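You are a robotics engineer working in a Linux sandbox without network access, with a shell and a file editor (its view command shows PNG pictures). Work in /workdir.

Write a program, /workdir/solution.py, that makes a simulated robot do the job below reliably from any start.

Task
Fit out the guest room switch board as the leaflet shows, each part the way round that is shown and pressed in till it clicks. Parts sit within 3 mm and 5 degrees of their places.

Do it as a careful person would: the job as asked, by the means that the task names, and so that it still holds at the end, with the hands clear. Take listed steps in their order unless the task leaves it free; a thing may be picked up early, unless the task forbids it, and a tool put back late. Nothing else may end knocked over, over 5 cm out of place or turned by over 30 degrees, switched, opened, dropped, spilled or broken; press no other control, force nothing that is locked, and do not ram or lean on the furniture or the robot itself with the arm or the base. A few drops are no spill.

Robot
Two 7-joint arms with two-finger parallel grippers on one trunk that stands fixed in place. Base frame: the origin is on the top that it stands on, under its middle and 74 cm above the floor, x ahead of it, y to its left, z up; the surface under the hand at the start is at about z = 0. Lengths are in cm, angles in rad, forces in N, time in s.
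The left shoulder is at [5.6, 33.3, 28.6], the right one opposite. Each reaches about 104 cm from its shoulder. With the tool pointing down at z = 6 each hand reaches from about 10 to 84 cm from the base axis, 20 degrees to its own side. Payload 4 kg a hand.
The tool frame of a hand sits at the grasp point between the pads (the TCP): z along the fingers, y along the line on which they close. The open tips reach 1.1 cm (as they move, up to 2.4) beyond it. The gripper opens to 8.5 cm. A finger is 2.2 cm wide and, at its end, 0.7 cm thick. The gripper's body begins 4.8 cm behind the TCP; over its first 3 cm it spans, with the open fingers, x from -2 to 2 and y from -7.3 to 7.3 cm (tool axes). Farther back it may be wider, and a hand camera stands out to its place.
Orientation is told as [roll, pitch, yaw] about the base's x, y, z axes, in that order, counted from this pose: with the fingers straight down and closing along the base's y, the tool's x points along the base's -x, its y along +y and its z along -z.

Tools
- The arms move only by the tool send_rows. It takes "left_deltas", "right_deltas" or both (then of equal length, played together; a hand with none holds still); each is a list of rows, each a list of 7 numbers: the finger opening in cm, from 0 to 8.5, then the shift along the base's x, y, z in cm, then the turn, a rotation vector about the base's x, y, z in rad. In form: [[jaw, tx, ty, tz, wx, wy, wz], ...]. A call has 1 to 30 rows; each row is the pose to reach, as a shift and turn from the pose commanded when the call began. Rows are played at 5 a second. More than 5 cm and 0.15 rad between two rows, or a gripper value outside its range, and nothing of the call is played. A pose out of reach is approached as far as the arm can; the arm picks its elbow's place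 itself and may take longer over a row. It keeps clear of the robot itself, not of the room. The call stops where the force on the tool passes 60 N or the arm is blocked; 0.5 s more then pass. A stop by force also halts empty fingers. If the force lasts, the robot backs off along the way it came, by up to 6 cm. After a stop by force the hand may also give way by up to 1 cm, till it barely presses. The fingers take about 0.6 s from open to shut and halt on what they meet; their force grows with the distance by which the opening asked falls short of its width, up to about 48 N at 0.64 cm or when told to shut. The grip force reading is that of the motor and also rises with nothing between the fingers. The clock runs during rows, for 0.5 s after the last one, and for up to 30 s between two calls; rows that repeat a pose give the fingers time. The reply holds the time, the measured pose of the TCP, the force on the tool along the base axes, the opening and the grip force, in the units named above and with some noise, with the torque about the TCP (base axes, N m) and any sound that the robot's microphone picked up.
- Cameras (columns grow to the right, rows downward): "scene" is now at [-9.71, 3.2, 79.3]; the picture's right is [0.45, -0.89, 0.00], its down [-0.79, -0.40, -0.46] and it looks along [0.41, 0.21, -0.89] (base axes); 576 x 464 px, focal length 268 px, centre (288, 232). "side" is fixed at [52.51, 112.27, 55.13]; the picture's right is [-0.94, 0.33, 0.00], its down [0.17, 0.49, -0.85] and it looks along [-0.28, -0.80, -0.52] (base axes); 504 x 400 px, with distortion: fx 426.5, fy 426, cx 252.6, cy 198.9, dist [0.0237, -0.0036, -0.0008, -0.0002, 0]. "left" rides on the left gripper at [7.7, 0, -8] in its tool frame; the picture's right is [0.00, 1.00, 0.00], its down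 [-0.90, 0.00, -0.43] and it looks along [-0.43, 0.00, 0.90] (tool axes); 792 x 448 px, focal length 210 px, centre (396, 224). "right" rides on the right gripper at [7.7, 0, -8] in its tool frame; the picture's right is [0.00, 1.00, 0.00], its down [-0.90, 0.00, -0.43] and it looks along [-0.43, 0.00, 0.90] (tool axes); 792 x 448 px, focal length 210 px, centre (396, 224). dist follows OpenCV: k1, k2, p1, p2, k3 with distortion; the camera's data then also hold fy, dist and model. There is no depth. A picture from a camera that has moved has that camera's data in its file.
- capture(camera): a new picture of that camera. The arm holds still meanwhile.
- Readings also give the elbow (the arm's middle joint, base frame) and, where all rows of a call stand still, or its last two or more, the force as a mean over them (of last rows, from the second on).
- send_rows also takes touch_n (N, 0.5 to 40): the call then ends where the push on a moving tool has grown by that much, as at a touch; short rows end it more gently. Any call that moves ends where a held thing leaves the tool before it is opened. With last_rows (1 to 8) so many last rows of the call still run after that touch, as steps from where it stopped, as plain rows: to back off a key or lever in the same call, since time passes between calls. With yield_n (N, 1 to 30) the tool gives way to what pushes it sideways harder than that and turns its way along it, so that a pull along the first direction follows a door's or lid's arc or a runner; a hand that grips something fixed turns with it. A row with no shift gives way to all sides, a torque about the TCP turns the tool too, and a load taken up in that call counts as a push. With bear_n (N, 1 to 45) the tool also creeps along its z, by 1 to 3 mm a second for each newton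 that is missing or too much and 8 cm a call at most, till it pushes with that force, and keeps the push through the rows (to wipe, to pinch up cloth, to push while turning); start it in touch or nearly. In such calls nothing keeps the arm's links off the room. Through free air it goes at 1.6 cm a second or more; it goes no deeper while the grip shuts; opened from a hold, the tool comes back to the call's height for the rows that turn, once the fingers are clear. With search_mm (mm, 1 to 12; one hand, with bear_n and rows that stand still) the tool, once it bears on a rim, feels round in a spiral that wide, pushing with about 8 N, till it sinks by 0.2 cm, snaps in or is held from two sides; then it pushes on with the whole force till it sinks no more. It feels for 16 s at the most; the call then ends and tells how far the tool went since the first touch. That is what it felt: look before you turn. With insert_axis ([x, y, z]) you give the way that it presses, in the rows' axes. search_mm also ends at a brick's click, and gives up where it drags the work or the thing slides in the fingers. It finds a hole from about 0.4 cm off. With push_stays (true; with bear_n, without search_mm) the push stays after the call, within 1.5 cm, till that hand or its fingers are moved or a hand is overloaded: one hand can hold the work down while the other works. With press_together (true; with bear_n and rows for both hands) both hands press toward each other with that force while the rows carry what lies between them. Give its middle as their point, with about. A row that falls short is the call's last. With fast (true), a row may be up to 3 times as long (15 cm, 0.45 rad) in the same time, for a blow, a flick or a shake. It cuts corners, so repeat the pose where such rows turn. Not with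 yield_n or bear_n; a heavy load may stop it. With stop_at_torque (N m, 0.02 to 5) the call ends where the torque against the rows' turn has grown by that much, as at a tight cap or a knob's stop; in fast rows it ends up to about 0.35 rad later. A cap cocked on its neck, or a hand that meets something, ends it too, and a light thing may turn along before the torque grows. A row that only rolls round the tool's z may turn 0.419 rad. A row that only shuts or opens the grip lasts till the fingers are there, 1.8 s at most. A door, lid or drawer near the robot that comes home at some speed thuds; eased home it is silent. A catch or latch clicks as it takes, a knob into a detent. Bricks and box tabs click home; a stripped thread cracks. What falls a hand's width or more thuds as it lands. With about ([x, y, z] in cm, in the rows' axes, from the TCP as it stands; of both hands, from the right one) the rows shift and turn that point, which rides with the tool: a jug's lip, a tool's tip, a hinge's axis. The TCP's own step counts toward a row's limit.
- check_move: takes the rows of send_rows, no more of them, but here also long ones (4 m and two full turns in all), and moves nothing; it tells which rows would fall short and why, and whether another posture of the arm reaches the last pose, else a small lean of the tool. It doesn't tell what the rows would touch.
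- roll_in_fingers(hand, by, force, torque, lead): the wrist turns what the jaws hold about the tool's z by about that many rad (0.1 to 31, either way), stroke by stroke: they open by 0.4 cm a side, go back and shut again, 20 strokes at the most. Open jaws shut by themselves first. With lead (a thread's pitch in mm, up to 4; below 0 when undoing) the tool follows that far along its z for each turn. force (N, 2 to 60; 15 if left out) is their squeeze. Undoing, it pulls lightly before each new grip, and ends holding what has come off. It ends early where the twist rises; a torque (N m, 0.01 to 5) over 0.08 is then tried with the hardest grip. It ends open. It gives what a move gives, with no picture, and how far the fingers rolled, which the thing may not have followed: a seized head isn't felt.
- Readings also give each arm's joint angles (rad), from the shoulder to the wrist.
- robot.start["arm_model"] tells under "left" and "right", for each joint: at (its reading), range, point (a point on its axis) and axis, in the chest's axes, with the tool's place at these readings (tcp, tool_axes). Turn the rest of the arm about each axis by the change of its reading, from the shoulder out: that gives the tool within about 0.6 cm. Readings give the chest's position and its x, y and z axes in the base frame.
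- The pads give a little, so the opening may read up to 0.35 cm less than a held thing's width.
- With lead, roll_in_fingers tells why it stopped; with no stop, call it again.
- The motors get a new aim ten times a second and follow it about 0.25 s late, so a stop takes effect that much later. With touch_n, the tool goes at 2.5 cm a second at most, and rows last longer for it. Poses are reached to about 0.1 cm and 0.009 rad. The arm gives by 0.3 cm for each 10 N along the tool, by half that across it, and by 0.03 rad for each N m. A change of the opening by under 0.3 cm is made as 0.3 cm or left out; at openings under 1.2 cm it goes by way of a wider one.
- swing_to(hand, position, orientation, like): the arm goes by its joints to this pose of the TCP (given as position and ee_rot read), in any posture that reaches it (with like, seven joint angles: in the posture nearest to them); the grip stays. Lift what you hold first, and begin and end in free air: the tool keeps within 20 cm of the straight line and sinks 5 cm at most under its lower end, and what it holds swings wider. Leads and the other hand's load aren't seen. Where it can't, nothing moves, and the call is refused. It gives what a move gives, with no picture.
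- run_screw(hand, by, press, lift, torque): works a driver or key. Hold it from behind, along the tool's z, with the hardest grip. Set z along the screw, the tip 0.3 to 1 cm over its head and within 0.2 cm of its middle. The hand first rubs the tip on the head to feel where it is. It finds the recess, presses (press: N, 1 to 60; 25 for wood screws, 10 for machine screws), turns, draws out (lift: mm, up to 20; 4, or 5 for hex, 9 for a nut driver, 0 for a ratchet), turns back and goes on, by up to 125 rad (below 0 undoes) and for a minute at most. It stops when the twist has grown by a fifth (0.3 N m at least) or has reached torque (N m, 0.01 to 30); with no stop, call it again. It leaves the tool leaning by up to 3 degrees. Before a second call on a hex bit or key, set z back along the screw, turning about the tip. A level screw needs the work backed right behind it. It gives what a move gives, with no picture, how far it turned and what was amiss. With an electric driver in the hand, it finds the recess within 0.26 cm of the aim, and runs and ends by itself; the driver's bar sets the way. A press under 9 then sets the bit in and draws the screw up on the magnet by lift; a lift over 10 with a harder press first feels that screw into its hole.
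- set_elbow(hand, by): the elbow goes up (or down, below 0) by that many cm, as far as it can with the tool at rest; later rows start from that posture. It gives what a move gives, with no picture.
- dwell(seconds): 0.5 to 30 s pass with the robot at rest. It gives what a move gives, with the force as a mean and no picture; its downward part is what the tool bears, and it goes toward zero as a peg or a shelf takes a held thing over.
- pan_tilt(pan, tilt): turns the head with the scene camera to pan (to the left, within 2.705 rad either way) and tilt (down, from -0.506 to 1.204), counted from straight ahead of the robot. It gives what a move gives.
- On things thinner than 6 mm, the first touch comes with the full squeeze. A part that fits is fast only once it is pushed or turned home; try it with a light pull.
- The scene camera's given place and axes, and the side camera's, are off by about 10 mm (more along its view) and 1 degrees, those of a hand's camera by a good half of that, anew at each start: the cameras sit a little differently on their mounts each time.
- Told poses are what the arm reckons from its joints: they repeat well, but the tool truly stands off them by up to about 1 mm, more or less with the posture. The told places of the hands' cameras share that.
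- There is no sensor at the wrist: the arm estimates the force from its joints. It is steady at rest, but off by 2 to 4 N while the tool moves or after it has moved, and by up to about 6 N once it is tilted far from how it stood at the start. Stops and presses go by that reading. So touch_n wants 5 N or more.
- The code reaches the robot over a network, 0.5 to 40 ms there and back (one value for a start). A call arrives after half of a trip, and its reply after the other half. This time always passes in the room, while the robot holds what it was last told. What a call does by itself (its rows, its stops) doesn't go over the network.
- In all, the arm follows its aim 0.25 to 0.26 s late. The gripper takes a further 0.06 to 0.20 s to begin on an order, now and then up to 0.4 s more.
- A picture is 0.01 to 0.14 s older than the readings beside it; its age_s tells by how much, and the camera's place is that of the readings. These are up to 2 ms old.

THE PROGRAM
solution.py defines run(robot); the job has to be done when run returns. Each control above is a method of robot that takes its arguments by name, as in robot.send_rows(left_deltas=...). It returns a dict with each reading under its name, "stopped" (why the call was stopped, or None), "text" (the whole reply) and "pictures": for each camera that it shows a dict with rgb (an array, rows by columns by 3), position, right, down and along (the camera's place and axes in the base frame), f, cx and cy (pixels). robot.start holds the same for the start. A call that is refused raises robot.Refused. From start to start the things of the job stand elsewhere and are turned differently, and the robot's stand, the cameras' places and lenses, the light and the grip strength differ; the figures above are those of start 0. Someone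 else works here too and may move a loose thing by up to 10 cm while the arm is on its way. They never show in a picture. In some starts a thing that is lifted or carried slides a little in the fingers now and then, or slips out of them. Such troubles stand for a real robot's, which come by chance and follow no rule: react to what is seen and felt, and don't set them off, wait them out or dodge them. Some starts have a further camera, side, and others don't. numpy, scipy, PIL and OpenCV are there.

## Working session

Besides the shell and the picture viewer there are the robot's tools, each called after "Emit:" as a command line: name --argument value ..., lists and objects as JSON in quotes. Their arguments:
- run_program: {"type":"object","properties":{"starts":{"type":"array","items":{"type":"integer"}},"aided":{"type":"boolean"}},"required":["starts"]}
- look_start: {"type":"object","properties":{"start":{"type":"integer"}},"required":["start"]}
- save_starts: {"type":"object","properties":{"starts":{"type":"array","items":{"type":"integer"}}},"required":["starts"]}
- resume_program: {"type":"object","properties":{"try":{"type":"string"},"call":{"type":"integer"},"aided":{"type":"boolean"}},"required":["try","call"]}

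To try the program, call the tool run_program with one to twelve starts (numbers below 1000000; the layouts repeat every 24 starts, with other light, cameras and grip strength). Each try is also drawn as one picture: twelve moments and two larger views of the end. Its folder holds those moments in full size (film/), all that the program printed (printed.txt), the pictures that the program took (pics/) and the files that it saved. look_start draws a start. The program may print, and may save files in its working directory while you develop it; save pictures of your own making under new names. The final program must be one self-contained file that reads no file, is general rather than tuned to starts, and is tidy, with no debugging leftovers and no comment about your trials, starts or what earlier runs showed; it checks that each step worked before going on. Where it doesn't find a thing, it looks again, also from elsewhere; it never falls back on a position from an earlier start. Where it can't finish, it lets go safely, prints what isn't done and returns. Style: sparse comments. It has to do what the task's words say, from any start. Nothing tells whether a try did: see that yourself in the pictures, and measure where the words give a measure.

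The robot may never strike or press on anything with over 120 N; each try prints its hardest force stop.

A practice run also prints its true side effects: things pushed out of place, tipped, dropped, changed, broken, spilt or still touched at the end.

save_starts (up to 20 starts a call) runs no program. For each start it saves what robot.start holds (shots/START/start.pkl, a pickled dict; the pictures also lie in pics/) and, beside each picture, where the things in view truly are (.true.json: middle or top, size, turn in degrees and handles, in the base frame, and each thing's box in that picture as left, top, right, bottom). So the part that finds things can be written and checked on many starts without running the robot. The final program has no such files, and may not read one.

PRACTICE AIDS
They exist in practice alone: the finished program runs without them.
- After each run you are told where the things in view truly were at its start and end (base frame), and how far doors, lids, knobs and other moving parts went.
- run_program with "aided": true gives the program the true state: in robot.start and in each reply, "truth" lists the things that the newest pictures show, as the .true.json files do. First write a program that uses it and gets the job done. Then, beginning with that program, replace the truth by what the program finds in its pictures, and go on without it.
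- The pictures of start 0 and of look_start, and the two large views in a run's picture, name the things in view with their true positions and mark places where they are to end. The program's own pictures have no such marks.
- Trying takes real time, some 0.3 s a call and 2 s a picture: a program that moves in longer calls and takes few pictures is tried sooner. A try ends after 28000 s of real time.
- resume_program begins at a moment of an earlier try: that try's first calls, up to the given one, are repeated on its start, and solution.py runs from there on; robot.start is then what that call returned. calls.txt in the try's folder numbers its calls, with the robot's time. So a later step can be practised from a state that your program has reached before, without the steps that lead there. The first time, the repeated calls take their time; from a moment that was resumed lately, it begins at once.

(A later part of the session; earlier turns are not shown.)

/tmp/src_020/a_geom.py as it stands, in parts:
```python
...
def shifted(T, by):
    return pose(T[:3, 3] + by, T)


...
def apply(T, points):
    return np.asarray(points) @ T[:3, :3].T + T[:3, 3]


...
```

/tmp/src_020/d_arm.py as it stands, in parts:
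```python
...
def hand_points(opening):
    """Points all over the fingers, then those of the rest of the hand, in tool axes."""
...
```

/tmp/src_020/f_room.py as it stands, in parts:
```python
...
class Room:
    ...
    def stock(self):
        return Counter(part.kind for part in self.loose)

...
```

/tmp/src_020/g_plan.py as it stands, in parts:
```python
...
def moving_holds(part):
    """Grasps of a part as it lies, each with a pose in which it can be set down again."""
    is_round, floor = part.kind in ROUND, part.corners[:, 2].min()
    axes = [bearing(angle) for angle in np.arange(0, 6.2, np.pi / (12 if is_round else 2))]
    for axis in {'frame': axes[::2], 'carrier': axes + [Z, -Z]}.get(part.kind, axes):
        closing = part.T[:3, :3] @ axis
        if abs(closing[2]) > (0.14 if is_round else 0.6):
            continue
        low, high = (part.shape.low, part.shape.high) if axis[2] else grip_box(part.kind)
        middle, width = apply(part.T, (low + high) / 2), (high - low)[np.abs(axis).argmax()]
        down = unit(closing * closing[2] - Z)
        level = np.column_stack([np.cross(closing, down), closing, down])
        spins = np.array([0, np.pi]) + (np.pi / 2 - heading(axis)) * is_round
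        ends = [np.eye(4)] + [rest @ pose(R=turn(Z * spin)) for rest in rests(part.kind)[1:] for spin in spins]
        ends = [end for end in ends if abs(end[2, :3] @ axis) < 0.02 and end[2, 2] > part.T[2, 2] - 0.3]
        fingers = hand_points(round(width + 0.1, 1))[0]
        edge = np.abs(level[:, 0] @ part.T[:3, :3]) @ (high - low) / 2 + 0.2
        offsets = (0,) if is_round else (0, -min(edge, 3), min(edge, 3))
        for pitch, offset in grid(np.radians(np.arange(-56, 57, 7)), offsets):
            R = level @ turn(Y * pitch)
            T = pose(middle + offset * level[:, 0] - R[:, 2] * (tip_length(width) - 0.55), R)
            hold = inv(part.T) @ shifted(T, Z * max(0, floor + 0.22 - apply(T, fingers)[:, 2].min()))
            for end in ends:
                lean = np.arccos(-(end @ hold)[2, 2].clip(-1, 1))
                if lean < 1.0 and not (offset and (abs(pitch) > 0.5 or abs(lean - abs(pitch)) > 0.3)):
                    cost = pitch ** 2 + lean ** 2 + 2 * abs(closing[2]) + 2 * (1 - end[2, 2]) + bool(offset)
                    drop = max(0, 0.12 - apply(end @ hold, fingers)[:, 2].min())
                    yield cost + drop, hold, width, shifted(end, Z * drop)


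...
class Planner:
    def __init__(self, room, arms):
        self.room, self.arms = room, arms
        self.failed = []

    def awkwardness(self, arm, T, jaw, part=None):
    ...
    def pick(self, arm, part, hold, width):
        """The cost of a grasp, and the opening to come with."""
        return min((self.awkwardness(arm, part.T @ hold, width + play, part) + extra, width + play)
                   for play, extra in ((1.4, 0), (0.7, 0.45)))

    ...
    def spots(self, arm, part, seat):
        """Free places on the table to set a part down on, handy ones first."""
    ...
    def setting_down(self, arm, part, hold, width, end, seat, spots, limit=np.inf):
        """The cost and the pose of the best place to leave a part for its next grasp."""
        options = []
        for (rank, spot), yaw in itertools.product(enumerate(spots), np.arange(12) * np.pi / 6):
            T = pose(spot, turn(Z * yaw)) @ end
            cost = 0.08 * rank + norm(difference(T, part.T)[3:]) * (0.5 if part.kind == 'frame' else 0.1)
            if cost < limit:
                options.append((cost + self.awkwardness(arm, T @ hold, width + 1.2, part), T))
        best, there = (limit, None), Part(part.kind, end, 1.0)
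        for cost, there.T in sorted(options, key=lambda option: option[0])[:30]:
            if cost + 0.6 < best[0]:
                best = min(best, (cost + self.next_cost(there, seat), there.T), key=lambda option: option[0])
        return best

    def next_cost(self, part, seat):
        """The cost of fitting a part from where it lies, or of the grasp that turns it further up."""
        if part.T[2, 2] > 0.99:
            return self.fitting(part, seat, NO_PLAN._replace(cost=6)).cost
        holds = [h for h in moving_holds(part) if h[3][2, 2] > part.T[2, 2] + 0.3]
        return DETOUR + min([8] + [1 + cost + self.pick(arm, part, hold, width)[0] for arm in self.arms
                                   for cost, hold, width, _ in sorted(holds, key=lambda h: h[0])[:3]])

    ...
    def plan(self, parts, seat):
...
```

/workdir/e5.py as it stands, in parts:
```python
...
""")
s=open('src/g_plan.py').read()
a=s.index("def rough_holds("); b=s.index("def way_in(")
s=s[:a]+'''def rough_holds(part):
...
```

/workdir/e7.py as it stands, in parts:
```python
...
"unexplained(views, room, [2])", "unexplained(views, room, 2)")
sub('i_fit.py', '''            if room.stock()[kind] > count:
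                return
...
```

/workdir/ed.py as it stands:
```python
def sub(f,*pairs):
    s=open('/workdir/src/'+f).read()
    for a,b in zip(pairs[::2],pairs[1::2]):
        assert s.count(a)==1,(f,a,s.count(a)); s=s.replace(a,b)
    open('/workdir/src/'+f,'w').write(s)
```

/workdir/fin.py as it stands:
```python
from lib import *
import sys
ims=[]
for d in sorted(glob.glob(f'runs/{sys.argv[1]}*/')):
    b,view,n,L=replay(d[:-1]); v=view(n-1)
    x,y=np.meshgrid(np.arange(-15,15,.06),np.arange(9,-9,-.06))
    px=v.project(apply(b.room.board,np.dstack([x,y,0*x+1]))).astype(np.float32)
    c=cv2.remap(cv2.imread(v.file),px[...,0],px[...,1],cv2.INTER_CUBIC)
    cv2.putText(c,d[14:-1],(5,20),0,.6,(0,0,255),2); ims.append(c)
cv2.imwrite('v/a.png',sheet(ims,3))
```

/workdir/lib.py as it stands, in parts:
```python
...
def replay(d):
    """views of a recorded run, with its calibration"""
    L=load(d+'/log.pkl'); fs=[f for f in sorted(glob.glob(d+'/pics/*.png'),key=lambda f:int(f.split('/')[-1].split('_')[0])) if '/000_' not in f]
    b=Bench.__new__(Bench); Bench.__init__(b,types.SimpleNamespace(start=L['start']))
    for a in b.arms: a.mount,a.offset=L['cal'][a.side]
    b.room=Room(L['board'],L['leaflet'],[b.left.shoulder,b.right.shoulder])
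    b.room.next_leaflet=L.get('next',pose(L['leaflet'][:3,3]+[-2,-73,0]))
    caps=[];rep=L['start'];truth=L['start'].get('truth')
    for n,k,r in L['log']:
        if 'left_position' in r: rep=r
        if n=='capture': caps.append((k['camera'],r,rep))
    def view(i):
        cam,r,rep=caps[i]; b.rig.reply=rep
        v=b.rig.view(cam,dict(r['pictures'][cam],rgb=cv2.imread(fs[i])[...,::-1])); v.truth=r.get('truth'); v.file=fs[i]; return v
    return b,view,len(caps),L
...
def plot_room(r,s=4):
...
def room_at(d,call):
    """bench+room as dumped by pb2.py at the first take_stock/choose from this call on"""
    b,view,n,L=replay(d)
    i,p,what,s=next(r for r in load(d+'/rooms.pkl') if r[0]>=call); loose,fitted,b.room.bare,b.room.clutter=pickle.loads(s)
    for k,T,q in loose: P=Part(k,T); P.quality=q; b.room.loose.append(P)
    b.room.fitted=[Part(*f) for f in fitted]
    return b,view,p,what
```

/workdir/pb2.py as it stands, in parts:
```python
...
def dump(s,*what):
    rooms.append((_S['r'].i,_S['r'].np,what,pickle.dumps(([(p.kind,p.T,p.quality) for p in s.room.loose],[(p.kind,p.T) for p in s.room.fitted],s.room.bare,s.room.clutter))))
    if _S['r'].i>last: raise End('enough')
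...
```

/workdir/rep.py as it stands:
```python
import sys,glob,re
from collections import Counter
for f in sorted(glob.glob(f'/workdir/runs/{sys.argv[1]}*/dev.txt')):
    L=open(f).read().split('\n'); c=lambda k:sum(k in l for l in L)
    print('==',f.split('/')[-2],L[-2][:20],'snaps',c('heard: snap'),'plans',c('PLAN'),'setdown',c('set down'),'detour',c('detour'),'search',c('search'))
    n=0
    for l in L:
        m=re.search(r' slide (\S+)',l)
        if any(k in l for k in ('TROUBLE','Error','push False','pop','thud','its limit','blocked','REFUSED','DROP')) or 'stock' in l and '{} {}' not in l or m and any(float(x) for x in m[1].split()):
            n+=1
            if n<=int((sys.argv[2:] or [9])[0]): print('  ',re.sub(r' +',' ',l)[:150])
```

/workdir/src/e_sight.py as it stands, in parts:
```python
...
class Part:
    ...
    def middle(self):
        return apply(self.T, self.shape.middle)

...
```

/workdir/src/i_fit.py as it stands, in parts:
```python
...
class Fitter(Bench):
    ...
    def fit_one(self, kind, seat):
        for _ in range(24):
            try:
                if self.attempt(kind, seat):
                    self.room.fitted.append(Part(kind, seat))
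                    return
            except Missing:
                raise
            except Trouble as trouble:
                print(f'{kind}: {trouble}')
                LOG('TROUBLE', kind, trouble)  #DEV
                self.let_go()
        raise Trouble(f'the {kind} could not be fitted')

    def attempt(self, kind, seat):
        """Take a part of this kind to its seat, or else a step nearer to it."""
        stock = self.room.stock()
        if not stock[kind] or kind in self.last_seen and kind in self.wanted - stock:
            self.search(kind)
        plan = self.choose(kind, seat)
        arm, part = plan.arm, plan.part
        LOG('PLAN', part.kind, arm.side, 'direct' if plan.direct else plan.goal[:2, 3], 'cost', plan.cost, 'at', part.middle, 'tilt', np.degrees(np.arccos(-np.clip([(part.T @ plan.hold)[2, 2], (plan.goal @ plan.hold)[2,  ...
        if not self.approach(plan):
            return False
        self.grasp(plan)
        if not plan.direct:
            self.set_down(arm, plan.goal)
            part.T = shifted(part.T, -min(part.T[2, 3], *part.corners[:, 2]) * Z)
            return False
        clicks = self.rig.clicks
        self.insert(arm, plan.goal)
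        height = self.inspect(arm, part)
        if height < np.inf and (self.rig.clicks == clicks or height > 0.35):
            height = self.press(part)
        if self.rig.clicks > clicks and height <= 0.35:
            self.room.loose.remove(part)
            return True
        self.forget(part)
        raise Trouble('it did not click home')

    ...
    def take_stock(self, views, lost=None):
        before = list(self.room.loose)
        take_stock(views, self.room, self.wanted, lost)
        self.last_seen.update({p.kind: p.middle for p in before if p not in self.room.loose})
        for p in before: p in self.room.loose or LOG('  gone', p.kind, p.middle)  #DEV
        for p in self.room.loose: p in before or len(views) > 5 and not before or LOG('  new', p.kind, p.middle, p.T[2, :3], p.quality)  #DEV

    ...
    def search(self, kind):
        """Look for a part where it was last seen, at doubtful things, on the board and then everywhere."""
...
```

Emit:
run_program --starts '[5,36,37,38,40,41,42]'

```text
start 5: the program ran to its end; ended at 888 s after 706 calls; force stops 0; side effects: none; picture: runs/020_start5/film.png
truly, at the start (base frame, cm): neon indicator middle [20.7, 44.1, 1.2], turned 128.0 degrees; rocker switch middle [32.3, 61.6, 1.4], turned 168.0 degrees; rocker switch middle [28.1, 40.1, 1.4], turned -153.0 degrees; rocker switch middle [41.1, 24.4, 1.4], turned -24.0 degrees; rocker switch middle [39.5, 18.1, 1.4], turned 123.0 degrees; rocker switch middle [15.5, 61.2, 1.4], turned -20.0 degrees; rocker switch middle [38.6, 30.3, 1.4], turned 71.0 degrees; rocker switch middle [1.9, 42.6, 1.4], turned 153.0 degrees; rocker switch middle [30.0, 33.3, 1.4], turned -168.0 degrees; grey fuse holder middle [36.2,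 53.2, 1.4], turned 165.0 degrees; fan regulator middle [29.2, 49.0, 1.8], turned 180.0 degrees; blue chime switch middle [49.7, 52.7, 1.4], turned -151.0 degrees; three-pin outlet middle [5.8, 21.8, 1.4], turned -98.0 degrees; black aerial outlet middle [42.9, 45.0, 1.4], turned 2.0 degrees; three-pin outlet middle [40.9, 8.3, 1.4], turned -61.0 degrees; brown fan knob middle [8.6, 1.1, 0.7], turned -142.0 degrees
truly, at the end (base frame, cm): neon indicator middle [28.6, 26.8, 3.7], turned 90.0 degrees; rocker switch middle [28.6, 17.0, 3.4], turned -90.0 degrees; rocker switch middle [28.6, 19.4, 3.4], turned -90.0 degrees; rocker switch middle [28.6, 9.6, 3.4], turned -90.0 degrees; rocker switch middle [28.6, 7.2, 3.4], turned -90.0 degrees; rocker switch middle [28.6, 14.5, 3.4], turned -90.0 degrees; rocker switch middle [28.6, 12.1, 3.4], turned -90.0 degrees; rocker switch middle [28.6, 21.9, 3.4], turned -90.0 degrees; rocker switch middle [28.6, 24.3, 3.4], turned -90.0 degrees; grey fuse holder middle [21.4, 26.8, 3.4], turned 90.0 degrees; fan regulator middle [21.4, 23.1, 3.8], turned -90.0 degrees; blue chime switch middle [21.4, 19.4, 3.4], turned -90.0 degrees; three-pin outlet middle [21.4, 8.4, 3.4], turned -90.0 degrees; black aerial outlet middle [21.4, 12.1, 3.4], turned -90.0 degrees; three-pin outlet middle [21.4, 15.8, 3.4], turned -90.0 degrees; brown fan knob middle [21.4, 23.1, 5.5], turned 158.0 degrees

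start 36: the program ran to its end; ended at 1042 s after 779 calls; force stops 0; side effects: none; picture: runs/020_start36/film.png
truly, at the start (base frame, cm): neon indicator middle [38.2, 50.2, 1.2], turned -165.0 degrees; rocker switch middle [18.8, 71.6, 1.4], turned -116.0 degrees; rocker switch middle [24.7, 54.2, 1.4], turned 117.0 degrees; rocker switch middle [15.4, 61.0, 1.4], turned -149.0 degrees; rocker switch middle [36.7, 68.4, 1.4], turned 123.0 degrees; rocker switch middle [10.7, 46.3, 1.4], turned -8.0 degrees; rocker switch middle [55.7, 68.4, 1.4], turned 30.0 degrees; rocker switch middle [45.9, 73.5, 1.4], turned -71.0 degrees; rocker switch middle [35.9, 76.5, 1.4], turned -167.0 degrees; grey fuse holder middle [44.7, 33.2, 1.4], turned 120.0 degrees; fan regulator middle [45.8, 21.2, 1.8], turned -90.0 degrees; blue chime switch middle [56.7, 61.9, 1.4], turned 58.0 degrees; three-pin outlet middle [43.7, 59.8, 1.4], turned 161.0 degrees; black aerial outlet middle [46.5, 52.2, 1.4], turned 16.0 degrees; three-pin outlet middle [14.1, 13.0, 1.4], turned -152.0 degrees; brown fan knob middle [20.1, 44.8, 0.7], turned -45.0 degrees
truly, at the end (base frame, cm): neon indicator middle [33.7, 41.8, 3.7], turned 90.0 degrees; rocker switch middle [33.6, 29.5, 3.4], turned -90.0 degrees; rocker switch middle [33.6, 22.2, 3.4], turned -90.0 degrees; rocker switch middle [33.7, 32.0, 3.4], turned -90.0 degrees; rocker switch middle [33.6, 27.1, 3.4], turned -90.0 degrees; rocker switch middle [33.7, 39.3, 3.4], turned -90.0 degrees; rocker switch middle [33.6, 34.4, 3.4], turned -90.0 degrees; rocker switch middle [33.6, 36.9, 3.4], turned -90.0 degrees; rocker switch middle [33.6, 24.6, 3.4], turned -90.0 degrees; grey fuse holder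 middle [26.4, 41.8, 3.4], turned 90.0 degrees; fan regulator middle [26.4, 38.1, 3.8], turned -90.0 degrees; blue chime switch middle [26.4, 34.4, 3.4], turned -90.0 degrees; three-pin outlet middle [26.4, 23.4, 3.4], turned -90.0 degrees; black aerial outlet middle [26.4, 27.1, 3.4], turned 90.0 degrees; three-pin outlet middle [26.4, 30.8, 3.4], turned -90.0 degrees; brown fan knob middle [26.4, 38.1, 5.5], turned 15.0 degrees
aerial: stopped in row 7 (left hand): the held thing left the tool; the commanded pose is now the measured one
chime: stopped in row 15 (left hand): the held thing left the tool; the commanded pose is now the measured one

start 37: the program ran to its end; ended at 1159 s after 899 calls; force stops 0; side effects: none; picture: runs/020_start37/film.png
truly, at the start (base frame, cm): neon indicator middle [33.2, 66.0, 1.2], turned -111.0 degrees; rocker switch middle [3.9, 57.0, 1.4], turned -106.0 degrees; rocker switch middle [52.9, 53.3, 1.4], turned -176.0 degrees; rocker switch middle [16.8, 34.3, 1.4], turned -168.0 degrees; rocker switch middle [45.1, 32.5, 1.4], turned -164.0 degrees; rocker switch middle [15.8, 42.4, 1.4], turned -103.0 degrees; rocker switch middle [5.6, 44.3, 1.4], turned -135.0 degrees; rocker switch middle [19.6, 65.7, 1.4], turned -97.0 degrees; rocker switch middle [40.2, 53.6, 1.4], turned 31.0 degrees; grey fuse holder middle [31.0, 47.2, 1.4], turned 150.0 degrees; fan regulator middle [8.8, 11.0, 1.8], turned 162.0 degrees; blue chime switch middle [15.3, 55.6, 1.4], turned 126.0 degrees; three-pin outlet middle [42.1, 67.9, 1.4], turned -156.0 degrees; black aerial outlet middle [44.6, 21.0, 1.4], turned -21.0 degrees; three-pin outlet middle [46.2, 41.1, 1.4], turned -175.0 degrees; brown fan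 knob middle [46.8, 6.7, 0.7], turned -164.0 degrees
truly, at the end (base frame, cm): neon indicator middle [33.6, 31.8, 3.7], turned -91.0 degrees; rocker switch middle [33.6, 19.5, 3.4], turned -90.0 degrees; rocker switch middle [33.6, 17.1, 3.4], turned -90.0 degrees; rocker switch middle [33.6, 26.9, 3.4], turned -90.0 degrees; rocker switch middle [33.6, 12.2, 3.4], turned -90.0 degrees; rocker switch middle [33.6, 24.4, 3.4], turned -90.0 degrees; rocker switch middle [33.6, 29.3, 3.4], turned -90.0 degrees; rocker switch middle [33.6, 22.0, 3.4], turned -90.0 degrees; rocker switch middle [33.6, 14.6, 3.4], turned -90.0 degrees; grey fuse holder middle [26.4, 31.8, 3.4], turned 90.0 degrees; fan regulator middle [26.4, 28.1, 3.8], turned -90.0 degrees; blue chime switch middle [26.4, 24.4, 3.4], turned -90.0 degrees; three-pin outlet middle [26.4, 13.4, 3.4], turned -90.0 degrees; black aerial outlet middle [26.4, 17.1, 3.4], turned 90.0 degrees; three-pin outlet middle [26.4, 20.8, 3.4], turned -90.0 degrees; brown fan knob middle [46.8, 6.7, 0.7], turned -164.0 degrees
Stopped: the carrier could not be fitted. Not fitted: carrier, lens, knob, frame.

start 38: the program ran to its end; ended at 803 s after 642 calls; force stops 0; side effects: none; picture: runs/020_start38/film.png
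truly, at the start (base frame, cm): neon indicator middle [17.8, 56.4, 1.2], turned 18.0 degrees; rocker switch middle [27.2, 58.6, 1.4], turned -122.0 degrees; rocker switch middle [33.3, 51.6, 1.4], turned -165.0 degrees; rocker switch middle [34.0, 40.4, 1.4], turned 113.0 degrees; rocker switch middle [50.8, 69.1, 1.4], turned -163.0 degrees; rocker switch middle [11.5, 40.2, 1.4], turned -118.0 degrees; rocker switch middle [18.1, 47.9, 1.4], turned 50.0 degrees; rocker switch middle [28.1, 45.7, 1.4], turned 8.0 degrees; rocker switch middle [48.5, 59.8, 1.4], turned 121.0 degrees; grey fuse holder middle [23.5, 40.3, 1.4], turned -171.0 degrees; fan regulator middle [56.0, 52.5, 1.8], turned 150.0 degrees; blue chime switch middle [14.7, 26.6, 1.4], turned 98.0 degrees; three-pin outlet middle [43.3, 49.2, 1.4], turned -111.0 degrees; black aerial outlet middle [29.1, 63.9, 1.4], turned 100.0 degrees; three-pin outlet middle [42.2, 14.6, 1.4], turned -176.0 degrees; brown fan knob middle [11.0, 15.3, 0.7], turned 13.0 degrees
truly, at the end (base frame, cm): neon indicator middle [33.7, 31.8, 3.7], turned 90.0 degrees; rocker switch middle [33.6, 24.4, 3.4], turned -90.0 degrees; rocker switch middle [33.6, 14.6, 3.4], turned -90.0 degrees; rocker switch middle [33.6, 12.2, 3.4], turned -90.0 degrees; rocker switch middle [33.6, 22.0, 3.4], turned -90.0 degrees; rocker switch middle [33.6, 29.3, 3.4], turned -90.0 degrees; rocker switch middle [33.6, 26.9, 3.4], turned -90.0 degrees; rocker switch middle [33.6, 19.5, 3.4], turned -90.0 degrees; rocker switch middle [33.6, 17.1, 3.4], turned -90.0 degrees; grey fuse holder middle [26.4, 31.8, 3.4], turned 90.0 degrees; fan regulator middle [26.4, 28.1, 3.8], turned -90.0 degrees; blue chime switch middle [26.4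, 24.4, 3.4], turned -90.0 degrees; three-pin outlet middle [26.4, 13.4, 3.4], turned -90.0 degrees; black aerial outlet middle [26.4, 17.1, 3.4], turned 90.0 degrees; three-pin outlet middle [26.4, 20.8, 3.4], turned -90.0 degrees; brown fan knob middle [26.4, 28.1, 5.5], turned -48.0 degrees
rocker: the fingers did not close on it

start 40: the program ran to its end; ended at 874 s after 687 calls; force stops 0; side effects: none; picture: runs/020_start40/film.png
truly, at the start (base frame, cm): neon indicator middle [25.2, 68.6, 1.2], turned 51.0 degrees; rocker switch middle [5.0, 68.7, 1.4], turned -29.0 degrees; rocker switch middle [40.1, 58.5, 1.4], turned -41.0 degrees; rocker switch middle [21.2, 44.0, 1.4], turned -3.0 degrees; rocker switch middle [21.9, 61.5, 1.4], turned 101.0 degrees; rocker switch middle [11.9, 47.7, 1.4], turned -34.0 degrees; rocker switch middle [49.1, 78.3, 1.4], turned 162.0 degrees; rocker switch middle [45.0, 67.7, 1.4], turned -72.0 degrees; rocker switch middle [37.1, 49.7, 1.4], turned 25.0 degrees; grey fuse holder middle [29.7, 59.7, 1.4], turned -79.0 degrees; fan regulator middle [46.7, 34.4, 1.8], turned 15.0 degrees; blue chime switch middle [27.1, 47.8, 1.4], turned 28.0 degrees; three-pin outlet middle [45.8, 48.9, 1.4], turned -85.0 degrees; black aerial outlet middle [12.8, 25.2, 1.4], turned 53.0 degrees; three-pin outlet middle [41.1, 14.9, 1.4], turned -137.0 degrees; brown fan knob middle [43.9, 25.5, 0.7], turned 95.0 degrees
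truly, at the end (base frame, cm): neon indicator middle [33.7, 41.8, 3.7], turned 90.0 degrees; rocker switch middle [33.6, 29.5, 3.4], turned -90.0 degrees; rocker switch middle [33.6, 22.2, 3.4], turned -90.0 degrees; rocker switch middle [33.7, 39.3, 3.4], turned -90.0 degrees; rocker switch middle [33.6, 27.1, 3.4], turned -90.0 degrees; rocker switch middle [33.6, 36.9, 3.4], turned -90.0 degrees; rocker switch middle [33.7, 32.0, 3.4], turned -90.0 degrees; rocker switch middle [33.6, 24.6, 3.4], turned -90.0 degrees; rocker switch middle [33.6, 34.4, 3.4], turned -90.0 degrees; grey fuse holder middle [26.4, 41.8, 3.4], turned -90.0 degrees; fan regulator middle [26.4, 38.1, 3.8], turned -90.0 degrees; blue chime switch middle [26.4, 34.4, 3.4], turned -90.0 degrees; three-pin outlet middle [26.4, 23.4, 3.4], turned -90.0 degrees; black aerial outlet middle [26.5, 27.1, 3.4], turned 90.0 degrees; three-pin outlet middle [26.4, 30.8, 3.4], turned -90.0 degrees; brown fan knob middle [26.4, 38.1, 5.5], turned 95.0 degrees
neon: stopped in row 9 (left hand): the held thing left the tool; the commanded pose is now the measured one

start 41: the program ran to its end; ended at 893 s after 705 calls; force stops 0; side effects: none; picture: runs/020_start41/film.png
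truly, at the start (base frame, cm): neon indicator middle [37.6, 62.4, 1.2], turned 46.0 degrees; rocker switch middle [24.3, 50.8, 1.4], turned -120.0 degrees; rocker switch middle [11.3, 43.3, 1.4], turned 50.0 degrees; rocker switch middle [17.0, 30.9, 1.4], turned 85.0 degrees; rocker switch middle [36.9, 52.8, 1.4], turned -115.0 degrees; rocker switch middle [47.5, 41.8, 1.4], turned 150.0 degrees; rocker switch middle [42.1, 71.5, 1.4], turned -3.0 degrees; rocker switch middle [19.2, 74.7, 1.4], turned 123.0 degrees; rocker switch middle [52.1, 60.1, 1.4], turned 159.0 degrees; grey fuse holder middle [3.2, 65.4, 1.4], turned 52.0 degrees; fan regulator middle [45.0, 54.6, 1.8], turned 20.0 degrees; blue chime switch middle [20.1, 59.4, 1.4], turned -87.0 degrees; three-pin outlet middle [40.6, 35.0, 1.4], turned 158.0 degrees; black aerial outlet middle [10.5, 57.5, 1.4], turned -96.0 degrees; three-pin outlet middle [45.1, 24.3, 1.4], turned -127.0 degrees; brown fan knob middle [17.0, 15.8, 0.7], turned -63.0 degrees
truly, at the end (base frame, cm): neon indicator middle [33.7, 41.8, 3.7], turned -90.0 degrees; rocker switch middle [33.6, 24.6, 3.4], turned -90.0 degrees; rocker switch middle [33.6, 36.9, 3.4], turned -90.0 degrees; rocker switch middle [33.6, 39.3, 3.4], turned -90.0 degrees; rocker switch middle [33.6, 27.1, 3.4], turned -90.0 degrees; rocker switch middle [33.6, 22.2, 3.4], turned -90.0 degrees; rocker switch middle [33.6, 32.0, 3.4], turned -90.0 degrees; rocker switch middle [33.6, 29.5, 3.4], turned -90.0 degrees; rocker switch middle [33.6, 34.4, 3.4], turned -90.0 degrees; grey fuse holder middle [26.4, 41.8, 3.4], turned 90.0 degrees; fan regulator middle [26.4, 38.1, 3.8], turned -90.0 degrees; blue chime switch middle [26.4, 34.4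, 3.4], turned -90.0 degrees; three-pin outlet middle [26.4, 23.4, 3.4], turned -90.0 degrees; black aerial outlet middle [26.4, 27.1, 3.4], turned 90.0 degrees; three-pin outlet middle [26.4, 30.8, 3.4], turned -90.0 degrees; brown fan knob middle [26.4, 38.1, 5.5], turned -4.0 degrees

start 42: the program ran to its end; ended at 825 s after 648 calls; force stops 0; side effects: none; picture: runs/020_start42/film.png
truly, at the start (base frame, cm): neon indicator middle [6.4, 62.8, 1.2], turned 168.0 degrees; rocker switch middle [18.9, 79.6, 1.4], turned 99.0 degrees; rocker switch middle [29.4, 61.2, 1.4], turned -89.0 degrees; rocker switch middle [40.6, 72.5, 1.4], turned 50.0 degrees; rocker switch middle [43.7, 45.2, 1.4], turned -4.0 degrees; rocker switch middle [41.8, 54.1, 1.4], turned -80.0 degrees; rocker switch middle [26.7, 71.3, 1.4], turned 145.0 degrees; rocker switch middle [41.6, 60.1, 1.4], turned 29.0 degrees; rocker switch middle [26.9, 53.8, 1.4], turned -96.0 degrees; grey fuse holder middle [52.5, 62.1, 1.4], turned 104.0 degrees; fan regulator middle [20.5, 10.4, 1.8], turned 163.0 degrees; blue chime switch middle [31.9, 82.3, 1.4], turned -68.0 degrees; three-pin outlet middle [20.2, 45.7, 1.4], turned -91.0 degrees; black aerial outlet middle [17.5, 58.5, 1.4], turned 23.0 degrees; three-pin outlet middle [45.3, 17.3, 1.4], turned -18.0 degrees; brown fan knob middle [40.3, 11.3, 0.7], turned -88.0 degrees
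truly, at the end (base frame, cm): neon indicator middle [33.7, 41.8, 3.7], turned 90.0 degrees; rocker switch middle [33.6, 39.3, 3.4], turned -90.0 degrees; rocker switch middle [33.6, 34.4, 3.4], turned -90.0 degrees; rocker switch middle [33.6, 36.9, 3.4], turned -90.0 degrees; rocker switch middle [33.6, 24.6, 3.4], turned -90.0 degrees; rocker switch middle [33.6, 27.1, 3.4], turned -90.0 degrees; rocker switch middle [33.6, 32.0, 3.4], turned -90.0 degrees; rocker switch middle [33.7, 29.5, 3.4], turned -90.0 degrees; rocker switch middle [33.6, 22.2, 3.4], turned -90.0 degrees; grey fuse holder middle [26.4, 41.8, 3.4], turned 90.0 degrees; fan regulator middle [26.4, 38.1, 3.8], turned -90.0 degrees; blue chime switch middle [26.4, 34.4, 3.4], turned -90.0 degrees; three-pin outlet middle [26.4, 23.4, 3.4], turned -90.0 degrees; black aerial outlet middle [26.4, 27.1, 3.4], turned -90.0 degrees; three-pin outlet middle [26.4, 30.8, 3.4], turned -90.0 degrees; brown fan knob middle [26.4, 38.1, 5.5], turned -28.0 degrees
```

```bash
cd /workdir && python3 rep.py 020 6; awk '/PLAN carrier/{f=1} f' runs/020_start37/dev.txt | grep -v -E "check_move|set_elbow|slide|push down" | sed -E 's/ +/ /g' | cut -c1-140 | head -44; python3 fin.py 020
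```

```text
== 020_start36 [779 p126 1042s] rea snaps 19 plans 31 setdown 8 detour 1 search 2
   [153 p36 208s] slide 0.275 0.732
   [198 p44 256s] slide 0.25 0.607
   [448 p81 551s] TROUBLE aerial stopped in row 7 (left hand): the held thing left the tool; the commanded pose is now the measured one
   [557 p96 717s] TROUBLE chime stopped in row 15 (left hand): the held thing left the tool; the commanded pose is now the measured one
   [605 p104 808s] slide 0.125 0.834
   [736 p123 976s] push False 1.51/0 1.08/1 0.61/1 0.15/1 0.04/7 -0.03/10 -0.03/15 side [ 0.01 -0.07] [-0.5 -0.3]
== 020_start37 [899 p136 1159s] rea snaps 15 plans 41 setdown 26 detour 0 search 0
== 020_start38 [642 p106 804s] real snaps 19 plans 24 setdown 3 detour 1 search 0
   [137 p32 191s] slide 0.175 0.651
   [160 p36 214s] slide 0.3 0.568
   [179 p38 235s] TROUBLE rocker the fingers did not close on it
   [602 p103 751s] push False 1.51/0 1.06/1 0.94/9 0.78/10 0.63/10 0.50/12 side [ 0.07 -0.03] [ 3.4 -0.7]
== 020_start40 [687 p114 874s] real snaps 19 plans 25 setdown 5 detour 0 search 1
   [291 p57 367s] TROUBLE neon stopped in row 9 (left hand): the held thing left the tool; the commanded pose is now the measured one
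   [443 p81 559s] push False 2.30/0 1.89/3 1.88/12 1.85/16 side [ 0.02 -0.02] [-0.1 -1.6]
   [646 p111 812s] push False 1.52/0 1.03/1 0.57/0 0.14/1 0.06/8 0.02/17 side [ 0.04 -0.02] [-2.9 0.6]
== 020_start41 [705 p109 893s] real snaps 19 plans 24 setdown 5 detour 3 search 0
   [439 p78 543s] slide 0.25 0.482
   [442 p78 546s] push False 2.31/0 1.83/1 1.75/14 side [0.01 0.01] [-1.3 -0.3]
   [445 p79 547s] slide 0.225 0.441
   [586 p95 740s] slide 0.175 0.683
   [664 p106 838s] push False 1.55/0 1.05/1 0.62/-0 0.14/2 0.10/9 0.03/11 0.02/21 side [ 0.04 -0.03] [-0.4 1.3]
== 020_start42 [648 p107 825s] real snaps 19 plans 24 setdown 4 detour 1 search 0
   [603 p104 764s] push False 1.49/0 1.04/4 0.66/3 0.31/3 0.15/11 0.05/15 side [ 0.05 -0. ] [0.7 3. ]
== 020_start5 [706 p110 888s] real snaps 19 plans 25 setdown 6 detour 4 search 0
   [652 p107 826s] push False 1.48/0 1.08/1 1.05/10 1.04/15 side [0.03 0.05] [-1.3 -2.3]
   [659 p107 832s] push False 1.54/0 1.05/2 1.04/10 1.03/17 side [0.01 0.05] [ 0.7 -3. ]
   [668 p107 839s] push False 1.49/0 0.97/2 0.65/1 0.18/2 0.09/8 0.05/13 side [ 0.03 -0.02] [-1.3 -5.9]
[477 p85 561s] PLAN carrier left [20.46 -0.93] cost 9.557 at [40.13 6.07 0.73] tilt [0. 0.] jaw 4.54
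[480 p86 572s] hover [ 0.11 -0. 0. -0. 0. 0.01] q 0.847 
[483 p87 576s] grasped op 0.05 off [-0. 0. -0.01] ag 0.333
[494 p87 587s] set down [-0.01 0.04 -0. ]
[496 p87 590s] PLAN carrier left [20.46 -0.93] cost 9.459 at [21. 0. 0.73] tilt [0. 0.] jaw 4.54
[499 p88 600s] hover [ 0.01 0.06 0. 0. -0. -0.01] q 0.98 
[502 p89 604s] grasped op 0.05 off [-0. -0. 0.04] ag 0.776
[513 p89 612s] set down [ 0. -0.04 0.04]
[515 p89 615s] PLAN carrier left [20.46 -0.93] cost 9.459 at [21. 0. 0.73] tilt [0. 0.] jaw 4.54
[518 p90 624s] hover [ 0.02 -0.03 0. 0. -0. 0.01] q 0.908 
[521 p91 628s] grasped op 0.05 off [-0. -0. 0.04] ag 0.741
[529 p91 635s] set down [0. 0.05 0.01]
[531 p91 637s] PLAN carrier left [20.46 -0.93] cost 9.459 at [21. 0. 0.73] tilt [0. 0.] jaw 4.54
[534 p92 646s] hover [ 0.04 0.08 0. -0. -0. -0.01] q 0.898 
[537 p93 651s] grasped op 0.05 off [ 0.02 -0. 0. ] ag 0.737
[545 p93 657s] set down [ 0.02 -0.02 -0. ]
[547 p93 660s] PLAN carrier left [20.46 -0.93] cost 9.459 at [21. 0. 0.73] tilt [0. 0.] jaw 4.54
[550 p94 669s] hover [ 0.03 0.01 0. 0. 0. -0.01] q 0.939 
[553 p95 673s] grasped op 0.05 off [ 0.02 0. -0.01] ag 0.895
[562 p95 680s] set down [0.02 0.05 0.01]
[564 p95 683s] PLAN carrier left [20.46 -0.93] cost 9.459 at [21. 0. 0.73] tilt [0. 0.] jaw 4.54
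[567 p96 693s] hover [ 0.08 0.07 0. 0. -0. 0.02] q 0.847 
[570 p97 697s] grasped op 0.05 off [ 0.03 -0. 0. ] ag 0.667
[578 p97 704s] set down [ 0.04 -0.02 0.01]
[580 p97 706s] PLAN carrier left [20.46 -0.93] cost 9.459 at [21. 0. 0.73] tilt [0. 0.] jaw 4.54
[583 p98 716s] hover [-0.04 -0. 0. 0. -0. -0.01] q 0.969 
[586 p99 720s] grasped op 0.05 off [ 0.02 -0. 0.06] ag 0.759
[595 p99 727s] set down [ 0.05 0.03 -0.07]
[597 p99 729s] PLAN carrier left [20.46 -0.93] cost 9.459 at [21. 0. 0.73] tilt [0. 0.] jaw 4.54
[600 p100 738s] hover [ 0.05 -0. 0. 0. 0. 0. ] q 0.898 
[603 p101 743s] grasped op 0.05 off [ 0.05 -0. -0.03] ag 0.684
[611 p101 749s] set down [0.01 0.02 0.02]
[613 p101 751s] PLAN carrier left [20.46 -0.93] cost 9.459 at [21. 0. 0.73] tilt [0. 0.] jaw 4.54
[616 p102 762s] hover [ 0.02 0.01 0. -0. -0. 0.01] q 0.929 
[619 p103 766s] grasped op 0.05 off [ 0.05 0. -0.02] ag 0.667
[627 p103 772s] set down [ 0.03 -0.01 0.01]
[629 p103 774s] PLAN carrier left [20.46 -0.93] cost 9.459 at [21. 0. 0.73] tilt [0. 0.] jaw 4.54
[632 p104 785s] hover [ 0.05 -0.01 0. -0. -0. -0. ] q 0.959 
[635 p105 789s] grasped op 0.05 off [ 0.03 -0. -0.06] ag 0.86
[646 p105 798s] set down [-0.02 0. 0.04]
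[648 p105 800s] PLAN carrier left [20.46 -0.93] cost 9.459 at [21. 0. 0.73] tilt [0. 0.] jaw 4.54
[651 p106 811s] hover [ 0.01 0.04 0. -0. -0. -0. ] q 0.806 
[654 p107 815s] grasped op 0.05 off [-0.05 0. 0.05] ag 0.828
[663 p107 822s] set down [ 0.02 0.03 -0.07]
```

View /workdir/v/a.png

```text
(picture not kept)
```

```bash
cd /workdir && cat pb2.py && cat t3.py && SRC=/tmp/src_020 timeout 570 python3 pb2.py runs/020_start37 520 2>&1 | tail -3 | cut -c1-200
```

```text
"""pb2.py DIR: dump the room before every take_stock / choose -> DIR/rooms.pkl"""
from pb import *
import pb, builtins
from pb import _S
d=sys.argv[1]; rooms=[]; last=int((sys.argv[2:] or [1e9])[0])
def dump(s,*what):
    rooms.append((_S['r'].i,_S['r'].np,what,pickle.dumps(([(p.kind,p.T,p.quality) for p in s.room.loose],[(p.kind,p.T) for p in s.room.fitted],s.room.bare,s.room.clutter))))
    if _S['r'].i>last: raise End('enough')
ts=Fitter.take_stock; co=Fitter.choose
Fitter.take_stock=lambda s,v,lost=None:(dump(s,'stock',len(v),lost),ts(s,v,lost))[1]
Fitter.choose=lambda s,k,seat:(dump(s,'choose',k,seat),co(s,k,seat))[1]
pb.print=lambda *a:builtins.print(*a) if 'runs' in str(a[0]) else 0
play(d); pickle.dump(rooms,open(d+'/rooms.pkl','wb'))
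from lib import *
import lib,time,os,sys
st=Counter(); lib.LOG=lambda *a: st.update([a[0].strip()])
rng=np.random.default_rng(int(sys.argv[1]))
_route=Arm.route
def route(s,stops,*a): s.q1=stops[-1]; return _route(s,stops,*a)
Arm.route=route
def put(a,T,q=None,op=None):
    a.aim=shifted(T,-a.offset); R=a.rig.reply; s=a.side
    R[s+'_position']=a.aim[:3,3]; R[s+'_ee_rot']=Rotation.from_matrix(T[:3,:3]@TOOL_DOWN).as_euler('xyz')
    if q is not None: R[s+'_joint angles']=np.r_[0,0,0,0,q[3:]*[a.sign,1,a.sign]]
    if op: R[s+'_opening']=op
def go(a,T,r,jaw):
    w=next(a.routes(T,r,jaw),None); st['go']+=1
    if w is None: st['FAIL']+=1; a.q1=(a.postures(T)+[a.posture(T)])[0]
    elif a.part: st['high']+=max(P[2,3] for P in w)>16
    put(a,T,a.q1,jaw); return '' if w else '!'
def do(pl,r,kind,seat):
    s=kind[:2]
    for _ in range(5):
        p=pl.plan([q for q in r.loose if q.kind==kind],seat)
        if p is NO_PLAN: return s+':NONE'
        a=p.arm; T=p.part.T@p.hold
        tl=np.degrees(np.arccos(-np.clip([T[2, 2], (p.goal @ p.hold)[2, 2]], -1, 1))).round().astype(int)
        s+=f":{a.side[0]}{tl[0]}"+('' if p.direct else f'/{tl[1]}m{p.goal[:2,3].astype(int)}')
        s+=go(a,way_in(T)[0],r,p.jaw); put(a,shifted(T,2.5*Z),op=p.width); a.take(p.part,inv(p.hold)); r.loose.remove(p.part)
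        s+=go(a,shifted(p.goal@p.hold,3*Z),r,p.width)*2; a.part,a.load=None,np.zeros((0,3)); put(a,shifted(p.goal@p.hold,5*Z))
        if p.direct: return s
        p.part.T=p.goal; r.loose.append(p.part)
    return s+':LOOP'
for d in SURV[int(sys.argv[1])%2::2]:
    f='/tmp/room_'+d.split('/')[-1]
    b,view,n,L=replay(d)
    if not os.path.exists(f):
        V=[view(i) for i in range(10,n)]; b.find_leaflet(V); take_stock(V,b.room,Counter(list(SHAPES)))
        pickle.dump((b.room.leaflet,b.room.bare,b.room.clutter,[(p.kind,p.T,p.quality) for p in b.room.loose]),open(f,'wb'))
    b.rig.reply=dict(L['start'])
    r=b.room; r.leaflet,r.bare,r.clutter,P=load(f); r.loose=[]
    for k,T,q in P:
        if k=='rocker' and T[2,2]<.5: k='neon'
        p=Part(k,T); p.quality=q; r.loose.append(p)
    pl=Planner(r,b.arms); F=Fitter(b.rig.robot); out=[]; t=time.time()
    for kind,seat in F.steps:
        seat=r.board@seat; keep=r.loose; tag=''
        mine=[p for p in r.loose if p.kind==kind]
        if kind!='frame' and rng.random()<.3:
            while 1:
                p=Part(kind,pose([rng.uniform(5,50),rng.uniform(0,70),0],turn(Z*rng.uniform(0,7)))@rests(kind)[rng.integers(len(rests(kind)))]); p.quality=.8
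                pts=apply(p.T,p.shape.samples[:,:3])
                if r.clearance(pts)>.1: break
            keep=mine[1:]; r.loose=[q for q in r.loose if q.kind!=kind]+[p]; tag=f'DROP{p.middle[:2].astype(int)}{p.T[2,:3].round().astype(int)}'
        s=do(pl,r,kind,seat)
        if tag: r.loose=[q for q in r.loose if q.kind!=kind]+keep; st['drops']+=1
        r.fitted.append(Part(kind,seat))
        if '!' in s or 'NONE' in s or 'LOOP' in s or s.count(':')>3 or kind=='frame': out.append(tag+s)
    fr=r.fitted[-1]; ends=sorted(grid((-12.1, 12.1), (0,), (0.86,)), key=lambda end: -apply(fr.T, end)[1])
    print(d[-8:],r.board[:2,3].round(),round(time.time()-t),' '.join(out),np.round([pl.pressing(a,fr,e,0,(-np.pi/2,np.pi/2))[0] for a,e in zip(b.arms,ends)],1))
print(dict(st))
runs/020_start37 enough
```

```bash
cd /workdir && cat > t11.py <<'E'
from lib import *
b,view,p,what=room_at('runs/020_start37',515)
print(what[:2]); r=b.room; seat=what[2]
part=[p for p in r.loose if p.kind=='carrier'][0]
print([(p.kind,p.middle.round()) for p in r.loose])
pl=Planner(r,b.arms)
for a in b.arms: print(a.side,[tuple(s[:2].astype(int).tolist()) for s in pl.spots(a,part,seat)])
sd=Planner.setting_down
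def f(s,arm,part,hold,width,end,seat,spots,limit=np.inf):
    c,T=sd(s,arm,part,hold,width,end,seat,spots,limit)
    print(arm.side,'end',end[2,2].round(2),'w',round(width,2),'tilt',np.degrees(np.arccos(-np.clip([(part.T@hold)[2,2],(end@hold)[2,2]],-1,1))).round(),'pick',np.round(s.pick(arm,part,hold,width),2),'limit',round(limit,2),'->',round(c,2),None if T is None else T[:2,3]); return c,T
Planner.setting_down=f
P=pl.plan([part],seat); print(P.cost,'next',pl.next_cost(part,seat))
cv2.imwrite('v/a.png',plot_room(r))
E
python3 t11.py
```

```text
('choose', 'carrier')
[('frame', array([ 31., -15.,   0.])), ('lens', array([14., 25.,  1.])), ('knob', array([47.,  7.,  1.])), ('carrier', array([21.,  0.,  1.]))]
left [(21, 0), (15, 7), (30, 1), (15, -7), (31, 48), (39, 43), (34, -12), (27, -18)]
right [(21, 0), (13, 13), (30, 1), (15, -7), (34, -12), (4, 16), (55, -10), (27, -18)]
left end 1.0 w 3.14 tilt [42. 48.] pick [0.   4.54] limit inf -> inf None
left end 1.0 w 3.14 tilt [35. 55.] pick [0.   4.54] limit inf -> inf None
left end 0.0 w 3.14 tilt [0. 0.] pick [0.   4.54] limit inf -> 4.86 [20.465 -0.927]
left end 0.0 w 3.14 tilt [0. 0.] pick [0.   4.54] limit 4.86 -> 4.86 None
right end 0.0 w 3.14 tilt [0. 0.] pick [0.   4.54] limit 4.86 -> 4.86 None
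left end 0.0 w 2.14 tilt [0. 0.] pick [0.   3.54] limit 4.86 -> 4.86 None
right end 0.0 w 2.14 tilt [0. 0.] pick [0.   3.54] limit 4.86 -> 4.86 None
right end 0.0 w 2.14 tilt [0. 0.] pick [0.   3.54] limit 4.86 -> 4.86 None
9.45918366369234 next 4.8391836636923315
```

View /workdir/v/a.png

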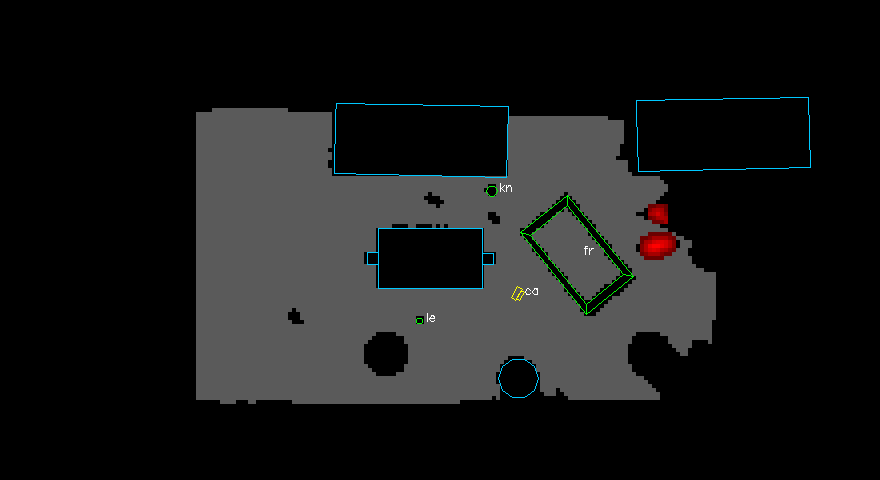

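```bash
cd /workdir && cat > e8.py <<'E'
from ed import sub
sub('g_plan.py', '''        fingers = hand_points(round(width + 0.1, 1))[0]
''','''        fingers, hand = hand_points(round(width + 0.1, 1))
''','''                    yield cost + drop, hold, width, shifted(end, Z * drop)
''','''                    if min(apply(P @ hold, hand)[:, 2].min() for P in (part.T, shifted(end, Z * drop))) > 0.65:
                        yield cost + drop, hold, width, shifted(end, Z * drop)
''','''            if cost < limit:
                options.append(''','''            cost += sum(norm(spot - used) < 5 for used in self.used_spots)
            if cost < limit:
                options.append(''','''        self.failed = []
''','''        self.failed, self.used_spots = [], []
''', "sorted(holds, key=lambda h: h[0])[:3]])", "sorted(holds, key=lambda h: h[0])[:4]])")
sub('i_fit.py','''            part.T = shifted(part.T, -min(''','''            self.planner.used_spots.append(part.middle)
            part.T = shifted(part.T, -min(''','''        for _ in range(24):
            try:''','''        self.planner.used_spots.clear()
        for _ in range(24):
            try:''')
E
python3 e8.py
cat > mkrooms.py <<'E'
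from lib import *
import lib,os,re
lib.LOG=lambda *a:0
for d in sorted(glob.glob('runs/01[6-9]_*')+glob.glob('runs/020_*')+glob.glob('runs/011_*'))[::-1]:
    s=int(d.split('start')[1])%24; f=f'/workdir/rooms/{s}.pkl'
    if os.path.exists(f) or not os.path.exists(d+'/log.pkl'): continue
    m=[re.search(r' p(\d+)',l) for l in open(d+'/dev.txt') if '] stock' in l]
    if not m: continue
    b,view,n,L=replay(d); F=Fitter(b.rig.robot)
    take_stock([view(i) for i in range(10,int(m[0][1]))],b.room,F.wanted)
    print(s,d[5:],dict(F.wanted-b.room.stock()),dict(b.room.stock()-F.wanted),end='; ',flush=True)
    pickle.dump((d,b.room.bare,b.room.clutter,[(p.kind,p.T,p.quality) for p in b.room.loose]),open(f,'wb'))
E
mkdir -p rooms; timeout 570 python3 mkrooms.py; ls rooms | wc -l
```

```text
5 020_start5 {} {}; 18 020_start42 {} {}; 17 020_start41 {} {}; 16 020_start40 {} {}; 14 020_start38 {} {}; 13 020_start37 {} {}; 12 020_start36 {} {}; 11 019_start35 {} {}; 9 019_start33 {} {}; 8 019_start32 {} {}; 7 019_start31 {} {}; 6 019_start30 {} {}; 4 019_start28 {} {}; 1 018_start25 {} {}; 0 018_start24 {} {}; 23 018_start23 {} {}; 21 018_start21 {} {}; 19 018_start19 {} {}; 22 016_start46 {} {}; 15 016_start39 {'neon': 1} {'rocker': 1}; 10 016_start34 {} {}; 3 016_start27 {} {}; 2 016_start26 {'neon': 1} {'rocker': 1}; 23
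```

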